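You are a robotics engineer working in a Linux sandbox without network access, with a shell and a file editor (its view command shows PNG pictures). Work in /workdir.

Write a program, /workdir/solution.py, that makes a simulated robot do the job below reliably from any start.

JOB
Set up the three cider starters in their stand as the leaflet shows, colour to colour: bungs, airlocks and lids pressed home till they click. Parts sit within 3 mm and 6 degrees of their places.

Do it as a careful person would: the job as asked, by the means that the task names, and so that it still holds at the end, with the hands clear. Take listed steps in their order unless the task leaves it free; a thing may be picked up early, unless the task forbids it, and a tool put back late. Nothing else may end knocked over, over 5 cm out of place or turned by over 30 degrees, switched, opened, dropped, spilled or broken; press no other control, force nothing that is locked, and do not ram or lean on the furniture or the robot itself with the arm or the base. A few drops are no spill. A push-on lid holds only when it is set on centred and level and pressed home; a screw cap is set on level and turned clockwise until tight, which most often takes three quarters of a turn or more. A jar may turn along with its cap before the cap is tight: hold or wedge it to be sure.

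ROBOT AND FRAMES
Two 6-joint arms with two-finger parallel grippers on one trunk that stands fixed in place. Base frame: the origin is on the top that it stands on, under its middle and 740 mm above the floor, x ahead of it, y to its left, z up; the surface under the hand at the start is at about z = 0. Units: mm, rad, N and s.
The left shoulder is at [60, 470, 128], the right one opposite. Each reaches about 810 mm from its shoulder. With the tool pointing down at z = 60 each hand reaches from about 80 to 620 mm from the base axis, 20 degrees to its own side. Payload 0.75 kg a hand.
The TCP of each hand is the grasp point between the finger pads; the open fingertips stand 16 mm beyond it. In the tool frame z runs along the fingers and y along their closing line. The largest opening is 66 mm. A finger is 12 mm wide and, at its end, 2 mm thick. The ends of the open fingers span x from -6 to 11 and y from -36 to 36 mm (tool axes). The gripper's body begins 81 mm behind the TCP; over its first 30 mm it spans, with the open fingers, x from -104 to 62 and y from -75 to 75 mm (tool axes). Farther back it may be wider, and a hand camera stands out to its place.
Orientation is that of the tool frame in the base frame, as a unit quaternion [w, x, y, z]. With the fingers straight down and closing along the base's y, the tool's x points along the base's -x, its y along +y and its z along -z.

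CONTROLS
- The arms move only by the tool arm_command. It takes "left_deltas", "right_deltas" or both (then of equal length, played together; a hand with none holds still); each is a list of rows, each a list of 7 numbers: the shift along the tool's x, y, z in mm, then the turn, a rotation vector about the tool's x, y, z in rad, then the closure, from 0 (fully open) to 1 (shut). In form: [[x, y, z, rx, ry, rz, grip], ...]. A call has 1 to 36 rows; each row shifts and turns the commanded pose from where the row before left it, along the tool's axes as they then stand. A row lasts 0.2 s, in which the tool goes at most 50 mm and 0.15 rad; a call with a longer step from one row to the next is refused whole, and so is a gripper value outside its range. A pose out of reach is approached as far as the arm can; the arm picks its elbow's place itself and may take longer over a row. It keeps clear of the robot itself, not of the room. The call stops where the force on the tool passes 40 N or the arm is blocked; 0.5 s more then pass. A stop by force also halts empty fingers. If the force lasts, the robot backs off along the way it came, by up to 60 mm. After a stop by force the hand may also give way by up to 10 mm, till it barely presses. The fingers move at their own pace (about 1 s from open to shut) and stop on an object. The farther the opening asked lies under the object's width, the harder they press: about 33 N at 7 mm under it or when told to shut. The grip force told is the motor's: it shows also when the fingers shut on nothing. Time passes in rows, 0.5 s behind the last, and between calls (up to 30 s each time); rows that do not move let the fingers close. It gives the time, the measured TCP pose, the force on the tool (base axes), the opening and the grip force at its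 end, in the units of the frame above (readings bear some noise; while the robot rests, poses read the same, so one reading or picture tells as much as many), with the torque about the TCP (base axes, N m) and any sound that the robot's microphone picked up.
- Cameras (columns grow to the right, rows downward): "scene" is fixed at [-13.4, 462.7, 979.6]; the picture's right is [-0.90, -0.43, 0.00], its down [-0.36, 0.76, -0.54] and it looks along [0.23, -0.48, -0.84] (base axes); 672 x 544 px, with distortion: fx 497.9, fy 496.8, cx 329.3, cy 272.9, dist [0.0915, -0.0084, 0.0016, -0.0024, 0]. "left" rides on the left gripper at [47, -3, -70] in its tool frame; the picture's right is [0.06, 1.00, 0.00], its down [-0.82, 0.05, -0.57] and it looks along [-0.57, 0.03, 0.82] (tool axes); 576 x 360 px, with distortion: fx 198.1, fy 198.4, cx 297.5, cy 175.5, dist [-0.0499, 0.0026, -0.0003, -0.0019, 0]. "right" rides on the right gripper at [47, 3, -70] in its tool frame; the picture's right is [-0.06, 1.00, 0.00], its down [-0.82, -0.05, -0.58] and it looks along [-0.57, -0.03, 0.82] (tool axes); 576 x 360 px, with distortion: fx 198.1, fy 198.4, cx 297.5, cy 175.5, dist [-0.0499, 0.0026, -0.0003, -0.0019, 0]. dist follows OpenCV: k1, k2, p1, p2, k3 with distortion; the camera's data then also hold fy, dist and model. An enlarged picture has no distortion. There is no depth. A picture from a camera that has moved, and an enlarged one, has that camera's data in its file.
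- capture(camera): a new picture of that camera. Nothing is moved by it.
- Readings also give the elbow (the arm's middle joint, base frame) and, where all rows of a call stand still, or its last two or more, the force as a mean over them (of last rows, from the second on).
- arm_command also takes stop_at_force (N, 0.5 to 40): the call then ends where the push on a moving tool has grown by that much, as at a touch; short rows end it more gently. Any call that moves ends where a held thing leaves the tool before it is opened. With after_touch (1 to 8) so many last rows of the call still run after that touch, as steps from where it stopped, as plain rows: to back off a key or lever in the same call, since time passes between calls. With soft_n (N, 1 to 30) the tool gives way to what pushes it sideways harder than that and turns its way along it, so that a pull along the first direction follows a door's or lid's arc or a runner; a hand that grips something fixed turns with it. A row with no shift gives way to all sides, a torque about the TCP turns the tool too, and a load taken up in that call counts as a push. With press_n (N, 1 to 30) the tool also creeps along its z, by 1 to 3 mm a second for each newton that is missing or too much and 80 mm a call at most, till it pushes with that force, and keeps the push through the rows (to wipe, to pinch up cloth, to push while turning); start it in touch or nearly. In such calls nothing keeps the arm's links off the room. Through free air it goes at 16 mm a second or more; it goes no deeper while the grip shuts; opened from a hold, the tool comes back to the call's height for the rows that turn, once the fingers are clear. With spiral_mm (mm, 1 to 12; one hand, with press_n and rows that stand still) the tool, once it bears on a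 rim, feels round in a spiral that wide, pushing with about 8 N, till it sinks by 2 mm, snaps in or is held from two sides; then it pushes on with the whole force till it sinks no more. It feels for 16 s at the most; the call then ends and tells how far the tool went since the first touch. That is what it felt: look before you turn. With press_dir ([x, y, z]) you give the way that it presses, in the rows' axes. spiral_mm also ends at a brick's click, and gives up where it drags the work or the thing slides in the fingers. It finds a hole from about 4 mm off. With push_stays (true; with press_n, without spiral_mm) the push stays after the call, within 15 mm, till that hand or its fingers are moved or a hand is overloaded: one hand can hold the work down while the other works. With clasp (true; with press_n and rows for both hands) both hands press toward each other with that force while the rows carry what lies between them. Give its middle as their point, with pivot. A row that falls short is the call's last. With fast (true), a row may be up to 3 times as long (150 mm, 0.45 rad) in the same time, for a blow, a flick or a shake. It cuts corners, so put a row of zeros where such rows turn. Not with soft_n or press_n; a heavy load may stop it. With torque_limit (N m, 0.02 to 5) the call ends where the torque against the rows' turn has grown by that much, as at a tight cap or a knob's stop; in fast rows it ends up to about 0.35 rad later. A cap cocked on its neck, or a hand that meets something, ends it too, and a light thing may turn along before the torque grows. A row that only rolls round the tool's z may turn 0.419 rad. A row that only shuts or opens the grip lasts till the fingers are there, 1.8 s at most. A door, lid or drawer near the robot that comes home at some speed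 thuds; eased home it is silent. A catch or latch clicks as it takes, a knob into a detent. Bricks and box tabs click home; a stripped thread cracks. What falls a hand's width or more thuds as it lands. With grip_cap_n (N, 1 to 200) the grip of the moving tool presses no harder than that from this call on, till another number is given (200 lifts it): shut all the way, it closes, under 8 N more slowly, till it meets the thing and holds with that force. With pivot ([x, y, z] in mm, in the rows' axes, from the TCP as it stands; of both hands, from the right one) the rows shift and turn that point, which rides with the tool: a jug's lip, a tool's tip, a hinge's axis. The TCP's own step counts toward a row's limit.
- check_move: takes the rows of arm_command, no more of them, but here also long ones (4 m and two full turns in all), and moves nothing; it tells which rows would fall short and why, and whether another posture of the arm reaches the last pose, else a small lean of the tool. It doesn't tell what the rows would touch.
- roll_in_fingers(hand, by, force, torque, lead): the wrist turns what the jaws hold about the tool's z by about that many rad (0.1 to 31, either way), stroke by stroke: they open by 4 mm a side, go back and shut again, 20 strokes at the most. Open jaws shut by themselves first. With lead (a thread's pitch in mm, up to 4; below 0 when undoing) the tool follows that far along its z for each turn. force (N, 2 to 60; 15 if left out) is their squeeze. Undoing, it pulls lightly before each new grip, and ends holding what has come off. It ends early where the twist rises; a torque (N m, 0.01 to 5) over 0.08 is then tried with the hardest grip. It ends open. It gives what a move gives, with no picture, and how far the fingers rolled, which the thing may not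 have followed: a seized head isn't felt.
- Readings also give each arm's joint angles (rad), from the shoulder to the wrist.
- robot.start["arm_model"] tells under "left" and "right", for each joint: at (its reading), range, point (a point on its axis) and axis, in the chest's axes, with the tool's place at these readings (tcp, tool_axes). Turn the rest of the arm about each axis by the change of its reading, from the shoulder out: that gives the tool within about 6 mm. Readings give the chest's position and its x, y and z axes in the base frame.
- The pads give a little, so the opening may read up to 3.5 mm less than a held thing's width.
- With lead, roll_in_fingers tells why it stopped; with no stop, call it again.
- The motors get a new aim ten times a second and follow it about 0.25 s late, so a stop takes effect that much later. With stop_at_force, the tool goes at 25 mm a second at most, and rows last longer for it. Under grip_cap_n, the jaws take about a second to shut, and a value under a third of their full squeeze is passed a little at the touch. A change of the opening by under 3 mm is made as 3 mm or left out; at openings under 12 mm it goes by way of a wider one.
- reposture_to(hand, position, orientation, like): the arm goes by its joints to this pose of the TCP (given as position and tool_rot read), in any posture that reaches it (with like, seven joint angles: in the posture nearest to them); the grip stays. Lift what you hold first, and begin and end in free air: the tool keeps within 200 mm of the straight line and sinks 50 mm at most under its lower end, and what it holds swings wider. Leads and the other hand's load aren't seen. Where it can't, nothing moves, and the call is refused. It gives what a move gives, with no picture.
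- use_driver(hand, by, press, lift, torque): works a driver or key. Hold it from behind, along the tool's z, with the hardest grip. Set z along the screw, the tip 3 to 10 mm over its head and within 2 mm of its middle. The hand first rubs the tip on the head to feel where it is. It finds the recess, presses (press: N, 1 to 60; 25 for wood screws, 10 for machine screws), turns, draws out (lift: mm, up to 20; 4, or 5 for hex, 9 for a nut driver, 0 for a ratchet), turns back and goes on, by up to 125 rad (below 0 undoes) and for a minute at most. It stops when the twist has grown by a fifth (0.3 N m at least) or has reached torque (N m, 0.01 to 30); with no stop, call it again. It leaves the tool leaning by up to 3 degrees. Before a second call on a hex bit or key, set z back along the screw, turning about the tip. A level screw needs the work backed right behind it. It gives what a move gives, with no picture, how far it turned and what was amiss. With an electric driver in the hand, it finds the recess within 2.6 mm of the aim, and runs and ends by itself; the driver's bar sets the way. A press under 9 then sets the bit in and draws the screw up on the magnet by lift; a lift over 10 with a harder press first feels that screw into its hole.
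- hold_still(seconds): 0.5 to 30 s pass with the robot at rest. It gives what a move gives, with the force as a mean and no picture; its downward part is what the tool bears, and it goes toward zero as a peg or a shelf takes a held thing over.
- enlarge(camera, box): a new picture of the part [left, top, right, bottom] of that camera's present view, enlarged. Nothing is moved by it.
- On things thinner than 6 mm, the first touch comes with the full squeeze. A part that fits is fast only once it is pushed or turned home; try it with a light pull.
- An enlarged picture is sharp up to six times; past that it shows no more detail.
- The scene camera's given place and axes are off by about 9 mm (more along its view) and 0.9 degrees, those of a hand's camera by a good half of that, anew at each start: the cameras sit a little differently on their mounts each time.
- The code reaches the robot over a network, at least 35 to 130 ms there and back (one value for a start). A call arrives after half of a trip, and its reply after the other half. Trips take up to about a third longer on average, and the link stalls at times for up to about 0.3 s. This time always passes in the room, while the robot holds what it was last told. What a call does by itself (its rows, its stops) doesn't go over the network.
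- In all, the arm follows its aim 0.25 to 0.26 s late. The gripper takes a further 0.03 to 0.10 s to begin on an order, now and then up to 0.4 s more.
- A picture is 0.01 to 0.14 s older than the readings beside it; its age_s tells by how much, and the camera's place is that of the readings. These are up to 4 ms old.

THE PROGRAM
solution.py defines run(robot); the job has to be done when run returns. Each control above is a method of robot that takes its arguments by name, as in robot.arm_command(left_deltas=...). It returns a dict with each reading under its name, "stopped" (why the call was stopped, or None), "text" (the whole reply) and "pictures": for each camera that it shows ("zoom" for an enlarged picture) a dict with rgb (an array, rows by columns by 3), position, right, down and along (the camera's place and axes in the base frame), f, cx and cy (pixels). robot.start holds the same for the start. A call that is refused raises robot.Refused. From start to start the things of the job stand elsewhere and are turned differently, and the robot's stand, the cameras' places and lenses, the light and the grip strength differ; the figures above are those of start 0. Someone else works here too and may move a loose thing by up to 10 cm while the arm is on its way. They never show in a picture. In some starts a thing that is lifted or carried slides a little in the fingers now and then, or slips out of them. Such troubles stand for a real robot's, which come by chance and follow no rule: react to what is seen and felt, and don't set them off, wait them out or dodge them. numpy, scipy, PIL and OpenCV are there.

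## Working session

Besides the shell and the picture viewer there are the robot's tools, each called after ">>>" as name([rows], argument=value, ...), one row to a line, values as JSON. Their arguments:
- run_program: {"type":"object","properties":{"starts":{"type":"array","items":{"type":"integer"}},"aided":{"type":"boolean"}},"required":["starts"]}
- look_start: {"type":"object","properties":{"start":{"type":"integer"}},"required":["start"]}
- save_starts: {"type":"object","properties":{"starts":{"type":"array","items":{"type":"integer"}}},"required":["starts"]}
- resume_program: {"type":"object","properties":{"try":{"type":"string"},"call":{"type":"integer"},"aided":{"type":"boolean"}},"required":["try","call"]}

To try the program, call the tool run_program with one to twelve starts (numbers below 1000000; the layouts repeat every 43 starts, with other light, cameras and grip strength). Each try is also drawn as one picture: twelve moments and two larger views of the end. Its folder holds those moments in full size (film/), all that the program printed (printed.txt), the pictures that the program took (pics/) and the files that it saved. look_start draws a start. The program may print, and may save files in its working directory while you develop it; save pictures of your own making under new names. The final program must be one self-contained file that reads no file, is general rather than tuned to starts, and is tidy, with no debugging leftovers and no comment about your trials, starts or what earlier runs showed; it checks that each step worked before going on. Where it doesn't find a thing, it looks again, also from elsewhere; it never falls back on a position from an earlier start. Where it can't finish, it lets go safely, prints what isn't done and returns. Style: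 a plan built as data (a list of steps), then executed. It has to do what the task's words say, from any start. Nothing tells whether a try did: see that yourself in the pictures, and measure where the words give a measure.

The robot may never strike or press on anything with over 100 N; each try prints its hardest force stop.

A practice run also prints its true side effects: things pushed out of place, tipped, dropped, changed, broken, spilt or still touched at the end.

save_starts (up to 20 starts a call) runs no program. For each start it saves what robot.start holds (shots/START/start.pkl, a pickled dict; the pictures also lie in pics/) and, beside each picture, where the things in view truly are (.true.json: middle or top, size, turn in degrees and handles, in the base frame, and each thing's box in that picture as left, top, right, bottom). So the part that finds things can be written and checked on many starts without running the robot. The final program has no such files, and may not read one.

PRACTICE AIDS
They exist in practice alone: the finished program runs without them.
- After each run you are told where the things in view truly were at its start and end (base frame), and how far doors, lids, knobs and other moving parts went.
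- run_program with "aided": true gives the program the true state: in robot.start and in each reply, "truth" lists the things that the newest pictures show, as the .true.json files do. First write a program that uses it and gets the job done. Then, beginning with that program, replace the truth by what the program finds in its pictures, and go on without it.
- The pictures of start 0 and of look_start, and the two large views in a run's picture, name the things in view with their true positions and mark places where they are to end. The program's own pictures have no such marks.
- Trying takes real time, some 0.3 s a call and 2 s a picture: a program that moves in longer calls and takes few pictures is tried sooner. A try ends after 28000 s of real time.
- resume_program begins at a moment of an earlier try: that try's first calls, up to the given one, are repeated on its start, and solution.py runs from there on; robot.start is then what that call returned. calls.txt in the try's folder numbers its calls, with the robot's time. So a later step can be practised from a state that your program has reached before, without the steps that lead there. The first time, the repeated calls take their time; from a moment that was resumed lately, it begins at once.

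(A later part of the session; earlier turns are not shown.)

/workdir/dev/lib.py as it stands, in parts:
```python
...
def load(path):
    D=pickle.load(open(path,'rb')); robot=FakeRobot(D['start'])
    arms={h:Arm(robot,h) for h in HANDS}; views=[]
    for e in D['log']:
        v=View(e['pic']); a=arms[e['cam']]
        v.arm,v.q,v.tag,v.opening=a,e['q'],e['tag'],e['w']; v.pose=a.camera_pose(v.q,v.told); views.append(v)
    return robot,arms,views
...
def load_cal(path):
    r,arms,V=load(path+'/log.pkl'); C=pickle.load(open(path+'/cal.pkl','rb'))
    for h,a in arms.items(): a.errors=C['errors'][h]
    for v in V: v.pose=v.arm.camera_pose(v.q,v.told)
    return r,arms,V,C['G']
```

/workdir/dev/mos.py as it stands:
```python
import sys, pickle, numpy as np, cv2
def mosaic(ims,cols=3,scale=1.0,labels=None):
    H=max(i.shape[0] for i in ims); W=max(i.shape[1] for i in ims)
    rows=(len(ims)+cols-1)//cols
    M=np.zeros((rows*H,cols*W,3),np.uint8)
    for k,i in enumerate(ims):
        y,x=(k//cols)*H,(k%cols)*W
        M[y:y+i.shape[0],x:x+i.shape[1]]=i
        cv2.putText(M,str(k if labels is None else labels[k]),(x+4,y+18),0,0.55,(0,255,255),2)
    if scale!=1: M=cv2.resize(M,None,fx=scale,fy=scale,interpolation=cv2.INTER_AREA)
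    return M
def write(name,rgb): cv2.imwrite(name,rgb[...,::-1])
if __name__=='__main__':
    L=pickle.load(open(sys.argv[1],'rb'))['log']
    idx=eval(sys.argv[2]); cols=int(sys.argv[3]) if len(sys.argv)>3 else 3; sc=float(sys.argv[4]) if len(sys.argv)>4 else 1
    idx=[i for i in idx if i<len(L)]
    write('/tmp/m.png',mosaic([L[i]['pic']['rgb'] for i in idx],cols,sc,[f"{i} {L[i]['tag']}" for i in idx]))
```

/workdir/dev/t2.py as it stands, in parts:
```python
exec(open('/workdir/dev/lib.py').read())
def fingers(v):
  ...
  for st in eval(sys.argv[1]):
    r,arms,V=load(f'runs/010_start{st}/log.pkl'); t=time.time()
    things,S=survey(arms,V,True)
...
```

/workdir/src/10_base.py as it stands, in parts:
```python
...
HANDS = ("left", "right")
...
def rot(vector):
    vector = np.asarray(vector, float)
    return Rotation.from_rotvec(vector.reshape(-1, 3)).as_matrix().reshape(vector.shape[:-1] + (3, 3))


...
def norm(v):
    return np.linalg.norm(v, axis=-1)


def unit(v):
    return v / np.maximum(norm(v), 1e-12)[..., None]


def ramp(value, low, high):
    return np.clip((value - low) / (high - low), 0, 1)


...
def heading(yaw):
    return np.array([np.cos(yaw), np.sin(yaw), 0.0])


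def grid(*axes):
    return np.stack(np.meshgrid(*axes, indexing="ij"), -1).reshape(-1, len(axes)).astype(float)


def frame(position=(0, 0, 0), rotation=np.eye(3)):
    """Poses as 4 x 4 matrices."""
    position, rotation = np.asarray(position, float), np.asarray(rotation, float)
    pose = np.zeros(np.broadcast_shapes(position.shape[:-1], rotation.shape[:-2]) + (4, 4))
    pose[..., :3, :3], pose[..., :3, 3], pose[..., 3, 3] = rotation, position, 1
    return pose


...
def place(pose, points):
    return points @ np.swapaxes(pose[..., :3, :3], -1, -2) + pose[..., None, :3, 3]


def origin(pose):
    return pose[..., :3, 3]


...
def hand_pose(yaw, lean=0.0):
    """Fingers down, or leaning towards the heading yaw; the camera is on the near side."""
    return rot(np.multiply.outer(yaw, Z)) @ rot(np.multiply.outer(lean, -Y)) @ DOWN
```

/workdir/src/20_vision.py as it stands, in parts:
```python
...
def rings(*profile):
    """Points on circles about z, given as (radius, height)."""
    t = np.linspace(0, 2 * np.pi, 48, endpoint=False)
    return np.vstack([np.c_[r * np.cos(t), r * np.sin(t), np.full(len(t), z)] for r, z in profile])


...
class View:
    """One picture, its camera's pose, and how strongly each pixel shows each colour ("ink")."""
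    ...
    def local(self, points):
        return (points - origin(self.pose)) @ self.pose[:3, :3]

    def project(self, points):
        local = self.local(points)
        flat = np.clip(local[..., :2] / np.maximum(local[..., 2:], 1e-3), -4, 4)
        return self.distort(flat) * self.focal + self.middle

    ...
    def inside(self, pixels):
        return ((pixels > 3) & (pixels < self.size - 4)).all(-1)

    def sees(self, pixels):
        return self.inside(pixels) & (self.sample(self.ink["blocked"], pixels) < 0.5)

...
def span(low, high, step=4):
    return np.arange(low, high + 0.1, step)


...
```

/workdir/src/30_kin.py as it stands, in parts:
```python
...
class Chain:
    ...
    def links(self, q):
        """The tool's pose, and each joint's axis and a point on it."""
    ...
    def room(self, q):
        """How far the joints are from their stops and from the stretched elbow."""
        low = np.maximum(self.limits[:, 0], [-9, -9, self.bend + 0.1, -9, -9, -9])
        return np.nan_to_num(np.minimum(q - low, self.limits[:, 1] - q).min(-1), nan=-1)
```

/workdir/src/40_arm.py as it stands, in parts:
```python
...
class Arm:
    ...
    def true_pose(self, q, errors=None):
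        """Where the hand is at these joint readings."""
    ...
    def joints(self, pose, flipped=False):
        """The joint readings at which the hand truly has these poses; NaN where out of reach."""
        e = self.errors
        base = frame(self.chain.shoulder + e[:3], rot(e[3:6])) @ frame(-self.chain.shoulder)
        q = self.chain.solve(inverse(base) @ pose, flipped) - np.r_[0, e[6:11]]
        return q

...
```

View /tmp/m.png

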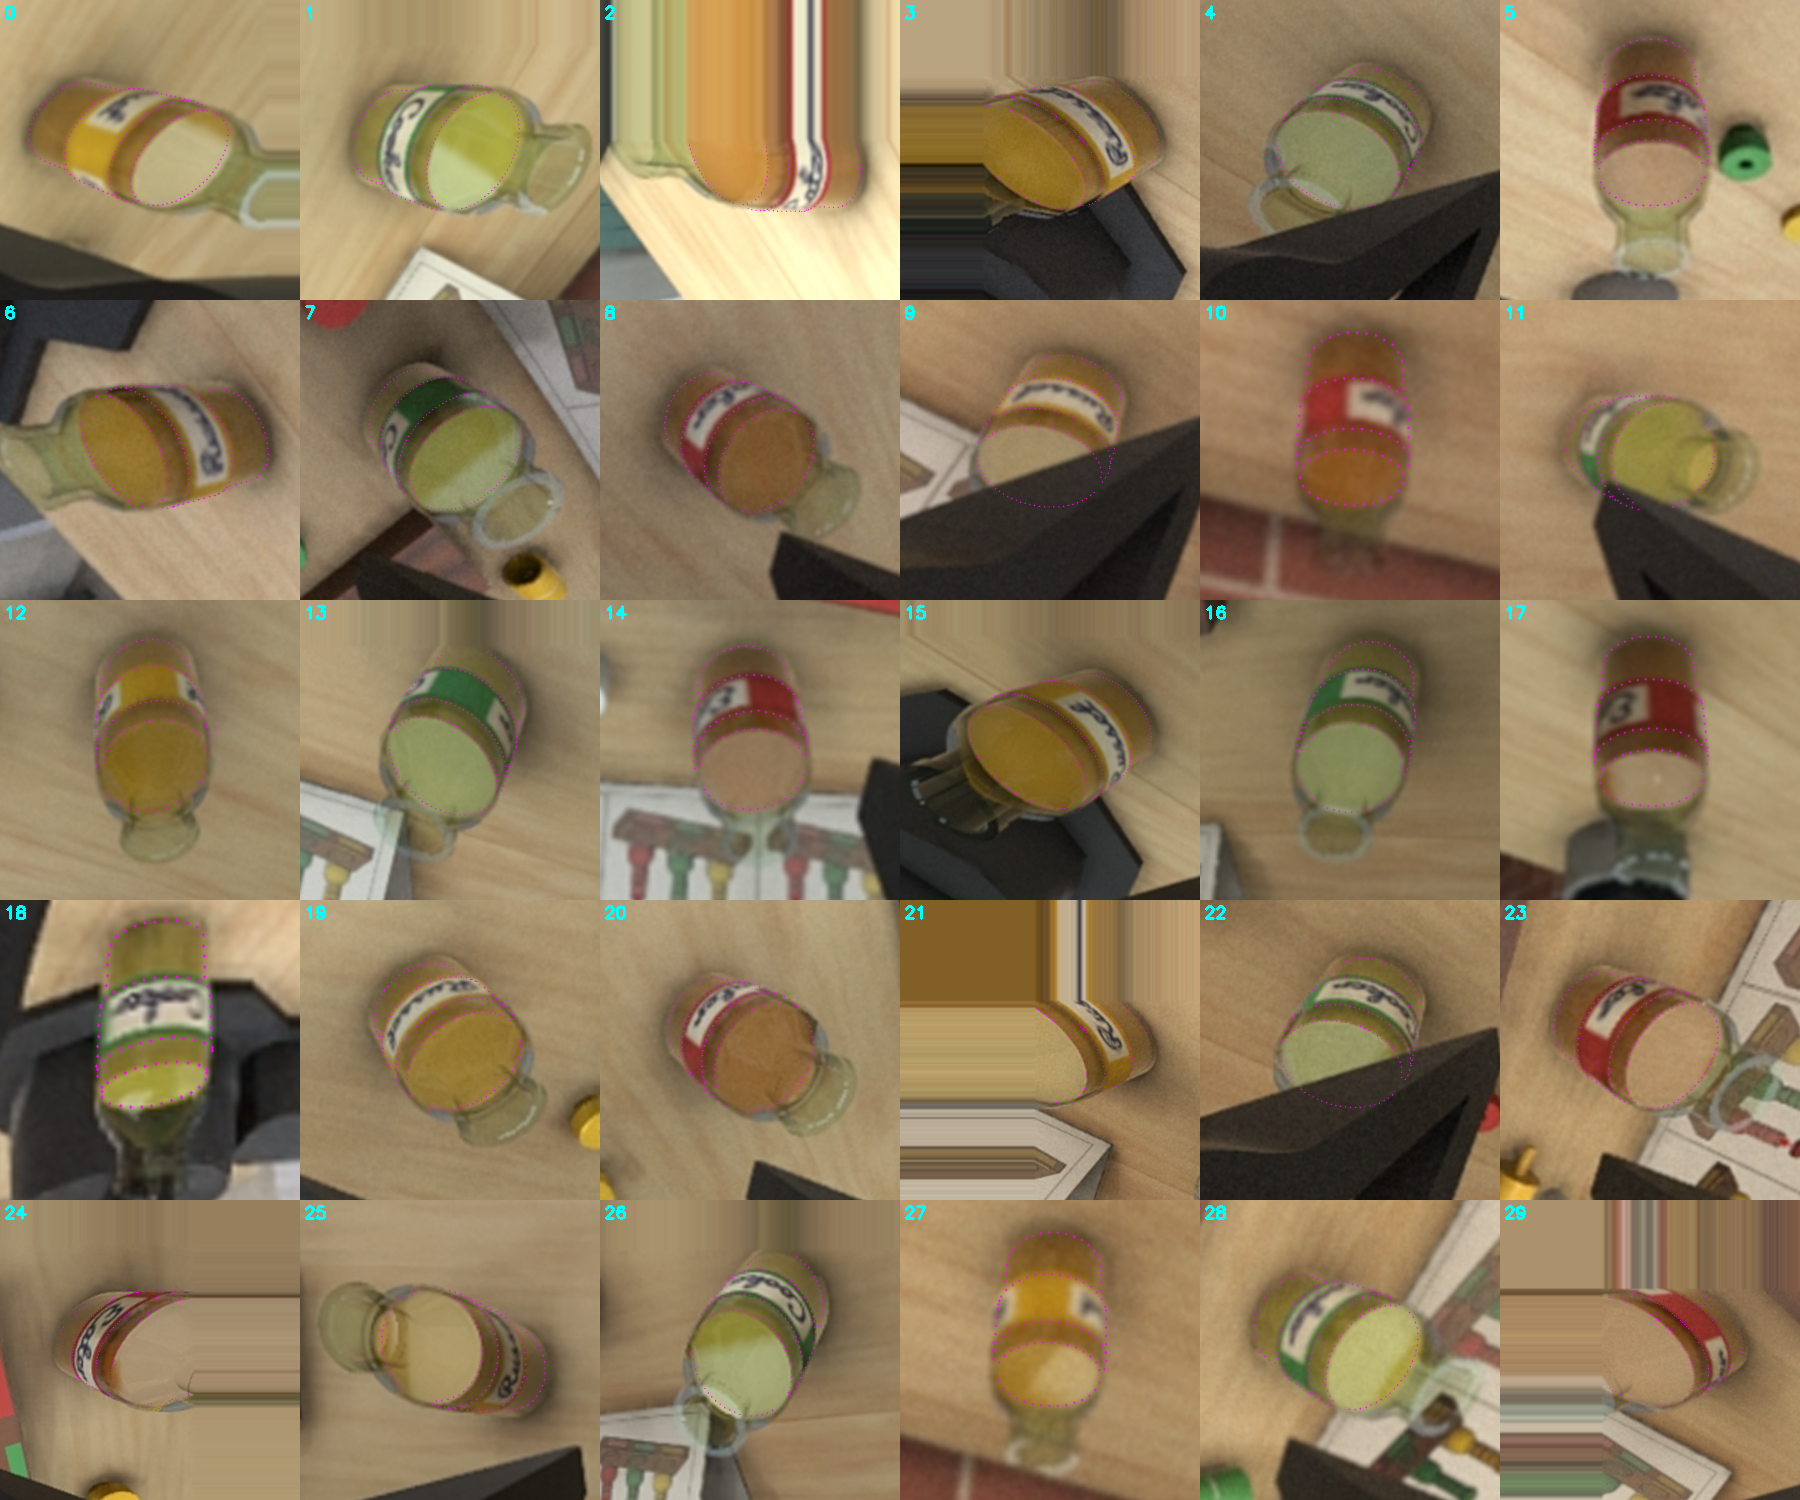

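```bash
cd /workdir && cat > dev/opt_survey.py <<'EOF'
exec(open('/workdir/dev/lib.py').read())
np.set_printoptions(suppress=True,linewidth=200)
mask=0
for st in range(12):
    r,arms,V=load(f'runs/010_start{st}/log.pkl')
    for h in HANDS: mask=mask+(np.median([v.ink['blocked'] for v in V if v.tag=='s' and v.arm.name==h],0)>0)
r,arms,V=load('runs/010_start0/log.pkl'); a=arms['left']; v=V[0]; v.ink['blocked']=np.uint8(mask>5)*255
xs,ys=span(10,660,25),span(-625,625,25); cells=grid(xs,ys,[0])
valid=(norm(cells[:,:2])>75)&(norm(abs(cells[:,:2])-[60,470])>130)
wt=valid*np.where(abs(cells[:,1])>520,.5,1)*np.where(cells[:,0]>600,.5,1)
hand=np.array([[x,y,z] for x,ys_,z in[(0,36,16),(62,20,-70),(30,75,-90),(-30,75,-90),(-104,45,-95),(-104,45,-135),(40,40,-160)] for y in(-ys_,ys_)])
rng=np.random.default_rng(0); C=[]
def P(az,r,z,yaw,lean,tip): return frame(a.chain.shoulder*[1,1,0]+r*heading(-az)+z*Z,hand_pose(-(az+yaw),lean)@rot(X*tip*-1))
while len(C)<4000:
    s=np.round([rng.uniform(0,1.75),rng.uniform(180,480),rng.uniform(180,340),rng.uniform(-2.2,2.2),rng.uniform(-.6,.5),rng.uniform(-.3,.3)],1); s[1:3]=np.round(s[1:3],-1)
    T=P(*s); q=a.joints(T)
    if a.chain.room(q)<.2 or q[4]<.6 or abs(q[3])>.7: continue
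    p=place(T,hand)
    if (p[:,2].min()<175) or (p[:,1]>540).any() or (p[:,1]<20).any() or ((p[:,0]>400+.25*p[:,2])&(p[:,2]<320)).any() or p[:,0].max()>560 or norm(p[:,:2]).min()<140 or norm(p[:,:2]-[60,470]).min()<150: continue
    v.pose=T@a.mount; c=origin(v.pose); d=norm(c-cells); el=c[2]/d
    vis=lambda z,rad: np.all([v.sees(v.project(cells+o+z*Z))&(v.local(cells)[:,2]>.45*d) for o in rad*np.r_[np.eye(3)[:2],-np.eye(3)[:2]]],0)
    occ=np.zeros(len(cells),bool)
    for t in np.linspace(0,1,15):
        m=cells+t*(c-cells); occ|=(norm(abs(m[:,:2])-[60,470])<80)|(norm(m[:,:2])<40)
    g=vis(15,22)*~occ*ramp(-d,-580,-420)*ramp(el,.5,.65); b=vis(5,20)*vis(60,20)*~occ*ramp(-d,-640,-480)*ramp(-el,-.92,-.86)*ramp(el,.35,.45)
    sym=lambda m: m+m.reshape(len(xs),len(ys))[:,::-1].ravel()
    C.append((s,q,sym(g),sym(b)))
Gs=np.array([c[2] for c in C]);Bs=np.array([c[3] for c in C]);Q=np.array([c[1] for c in C])
U=lambda g:(3*np.minimum(g,1)+1.5*np.minimum(g,2)+.5*np.minimum(g,3)+.1*g)@wt
N=9; sel=list(rng.integers(len(C),size=N))
for it in range(6):
    for i in range(N):
        rest=[k for j,k in enumerate(sel) if j!=i]
        sc=U(Gs+Gs[rest].sum(0))+.7*U(Bs+Bs[rest].sum(0))
        QQ=np.concatenate([np.broadcast_to(Q[rest],(len(Q),N-1,6)),Q[:,None]],1); QQ=QQ-QQ.mean(1,keepdims=True)
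        sc=sc+60*np.linalg.slogdet(np.swapaxes(QQ,1,2)@QQ+np.eye(6)*.01)[1]
        sel[i]=int(np.argmax(sc))
import itertools
q0=a.joints(P(.15,260,230,0,0,0)); D=lambda p,q:abs((p-q)*[1.5,1.5,1.5,1,1,1]).max()
M=np.array([[D(p,q) for q in list(Q[sel])+[q0]] for p in list(Q[sel])+[q0]])
best=min(itertools.permutations(range(N)),key=lambda p:M[N,p[0]]+M[p[-1],N]+sum(M[p[i],p[i+1]] for i in range(N-1)))
for i in best: print(tuple(float(x) for x in C[sel[i]][0]),Q[sel[i]].round(2))
for m in(Gs,Bs):
    g=(m[sel].sum(0)*valid).reshape(len(xs),len(ys))[::-1,::-1]
    print('\n'.join(''.join('%d'%min(9,round(x)) for x in row[:27]) for row in g[::2])); print()
EOF
python3 dev/opt_survey.py
```

```text
(0.4, 280.0, 230.0, -0.6, -0.4, -0.2) [-0.17 -0.1   1.74 -0.34  1.79 -0.43]
(0.1, 250.0, 290.0, -1.5, 0.4, -0.2) [-0.44 -0.46  1.87  0.44  1.62 -1.76]
(0.5, 420.0, 280.0, -1.3, 0.4, 0.0) [-0.69  0.17  1.23  0.4   1.69 -1.43]
(1.6, 290.0, 230.0, -2.1, -0.2, -0.2) [-1.54 -0.4   1.99 -0.09  1.28 -2.05]
(1.1, 440.0, 280.0, -1.2, -0.6, -0.2) [-0.84  0.37  1.02 -0.64  1.89 -1.17]
(0.1, 250.0, 270.0, 1.1, 0.3, 0.0) [ 0.13 -0.42  1.88 -0.29  1.61  1.31]
(0.8, 480.0, 260.0, 2.1, -0.5, 0.2) [-0.95  0.15  1.37  0.39  1.25  1.95]
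(0.8, 410.0, 280.0, 1.7, -0.5, -0.1) [-1.03  0.25  1.15  0.51  1.87  1.57]
(0.3, 260.0, 260.0, 0.7, -0.3, 0.0) [-0.42 -0.17  1.68  0.17  1.88  0.61]
001112222211111111222212222
112223332222222223343333444
112333443332355444344444454
122344444445556545444434444
222234544556665555443333343
223333455666555344443334454
223334356664555445445554555
123334334455545554344455676
112334333554333433344667777
223334334444333444465677767
222000000024442233557666777
120000000000334443566677777
100000000000333334444456000
100000000000122233333330000

111222332221122122233233222
221333443222222223433344444
234444443222222344433333575
222334433433442322344433444
222223434445343444333333434
222222224443222344222223444
132221334432222333333333323
222333333222222332322223343
222223332222233222322355555
233332112222333434353445545
112000000002333233355665666
110000000000344442455556676
100000000000334444433333000
100000000000233333321220000
```

```bash
cd /workdir && cat > src/60_room.py <<'EOF'


# --------------------------------------------------------------- clearance

def balls(points, radius):
    return np.c_[points, np.full(len(points), radius)]


def finger_balls(opening):
    z = np.array([16, 9, 1, -9, -20, -33, -47, -61, -75])
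    back, front, thick = (np.interp(-z, [-16, 20, 60], v) for v in ([-2.3, -15.2, -20], [7.7, 15, 20], [1.5, 17.6, 32]))
    points = np.vstack([np.c_[x, y + opening / 2, z] for x, y in
                        ((back, 0 * z), (front, 0 * z), (back, thick / 3), (front, thick), ((back + front) / 2, thick))])
    return balls(np.r_[points, points * [1, -1, 1]], 0)


# The hand's body and camera, and the forearm and upper arm by their share of the link: balls with a margin.
HAND_BALLS = np.vstack([
    balls(grid([-10, 10], span(-66, 66, 22), [-94]), 17),
    balls(grid([48], [-9, 9], [-70, -90]), 19),
    balls(grid([-84, -55], [-18, 18], [-102, -125]), 25),
    balls(grid([-15, 15], [-15, 15], [-115, -140]), 30),
    balls(grid([0], [0], [-170, -200]), 40),
])
# Solids of each kind: (half sizes of a box, or radius and half height of a cylinder; height of the middle).
SOLIDS = {
    "stand": [((150, 48, 16), 0)], "holder": [((85, 22, 13), 0)],
    "bottle": [((28, 44), -17), ((23, 4), 31), ((17, 13), 48)],
    "bung": [((16.5, 7), 6), ((11.7, 6), -7)], "airlock": [((17, 23), 10), ((4, 10), -23)],
    "bell": [((11, 17), 0)], "lid": [((20.5, 5.5), 0)],
    "mast": [((56, 40), 40), ((38, 600), 600)], "base": [((112, 10), 10), ((66, 75), 75)],
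    "leaflet": [((3, 212, 145), 143)],
}


def part_balls(kind):
    """Points on a part's surface, in its own frame."""
    profile = [(size[0], z + h) for size, z in SOLIDS[kind] for h in np.linspace(-size[1], size[1], 2 + int(size[1] / 15))]
    return balls(rings(*profile)[::4], 0)


def distance(kind, pose, points):
    """The distance of points from a thing's surface; below zero inside."""
    local, least = (points - origin(pose)) @ pose[:3, :3], np.inf
    for size, z in SOLIDS[kind]:
        flat = abs(local - z * Z)
        over = (flat if len(size) == 3 else np.stack([norm(flat[..., :2]), flat[..., 2]], -1)) - size
        least = np.minimum(least, norm(np.maximum(over, 0)) + np.minimum(over.max(-1), 0))
    return least


def arm_balls(arm, q, opening):
    """Balls (x, y, z, radius) that cover an arm at the joint readings q."""
    pose = arm.true_pose(q)
    elbow, wrist = np.moveaxis(arm.chain.links(q)[2][..., 2:4, None, :], -3, 0)
    share = np.linspace(0, 1, 7)[:, None]
    hand = np.vstack([finger_balls(opening), HAND_BALLS])
    points = np.concatenate([place(pose, hand[:, :3]), elbow + share * (wrist - elbow)], -2)
    return points, np.r_[hand[:, 3], [50] * len(share)]
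EOF
cat > /tmp/t7.py <<'EOF'
exec(open('/workdir/dev/lib.py').read())
ims=[]
for st in (0,1,2,3,4,5,6,7,8,9,10,11):
    r,arms,V,G=load_cal(f'runs/010_start{st}')
    v=View(r.start['pictures']['scene']); S=4
    for h,a in arms.items():
        c=place(a.pose,np.array([[0,0,-90.]])); px=v.project(c)[0]; d=v.local(c)[0,2]
        if not v.inside(px[None])[0]: continue
        im=cv2.resize(v.rgb,None,fx=S,fy=S,interpolation=cv2.INTER_CUBIC); im=np.uint8(255*(im/255)**.6); im0=im.copy()
        P,R=arm_balls(a,a.q,66)
        for p,rr in zip(P,R): cv2.circle(im,tuple((v.project(p)*S).astype(int)),max(1,int(rr*v.focal[0]/v.local(p)[2]*S)),(255,0,255),1)
        hh=int(170*v.focal[0]/d*S)
        view=unit(origin(v.pose)-c[0])@a.pose[:3,:3]
        ims.append((abs(view[2]),[cv2.resize(cv2.getRectSubPix(i,(2*hh,2*hh),tuple(px*S)),(450,450),interpolation=cv2.INTER_AREA) for i in(im0,im)]))
ims.sort(key=lambda x:x[0])
write('/tmp/m.png',mosaic(sum([i[1] for i in ims[:6]],[]),4))
EOF
python3 /tmp/t7.py
```

```text
(no output)
```

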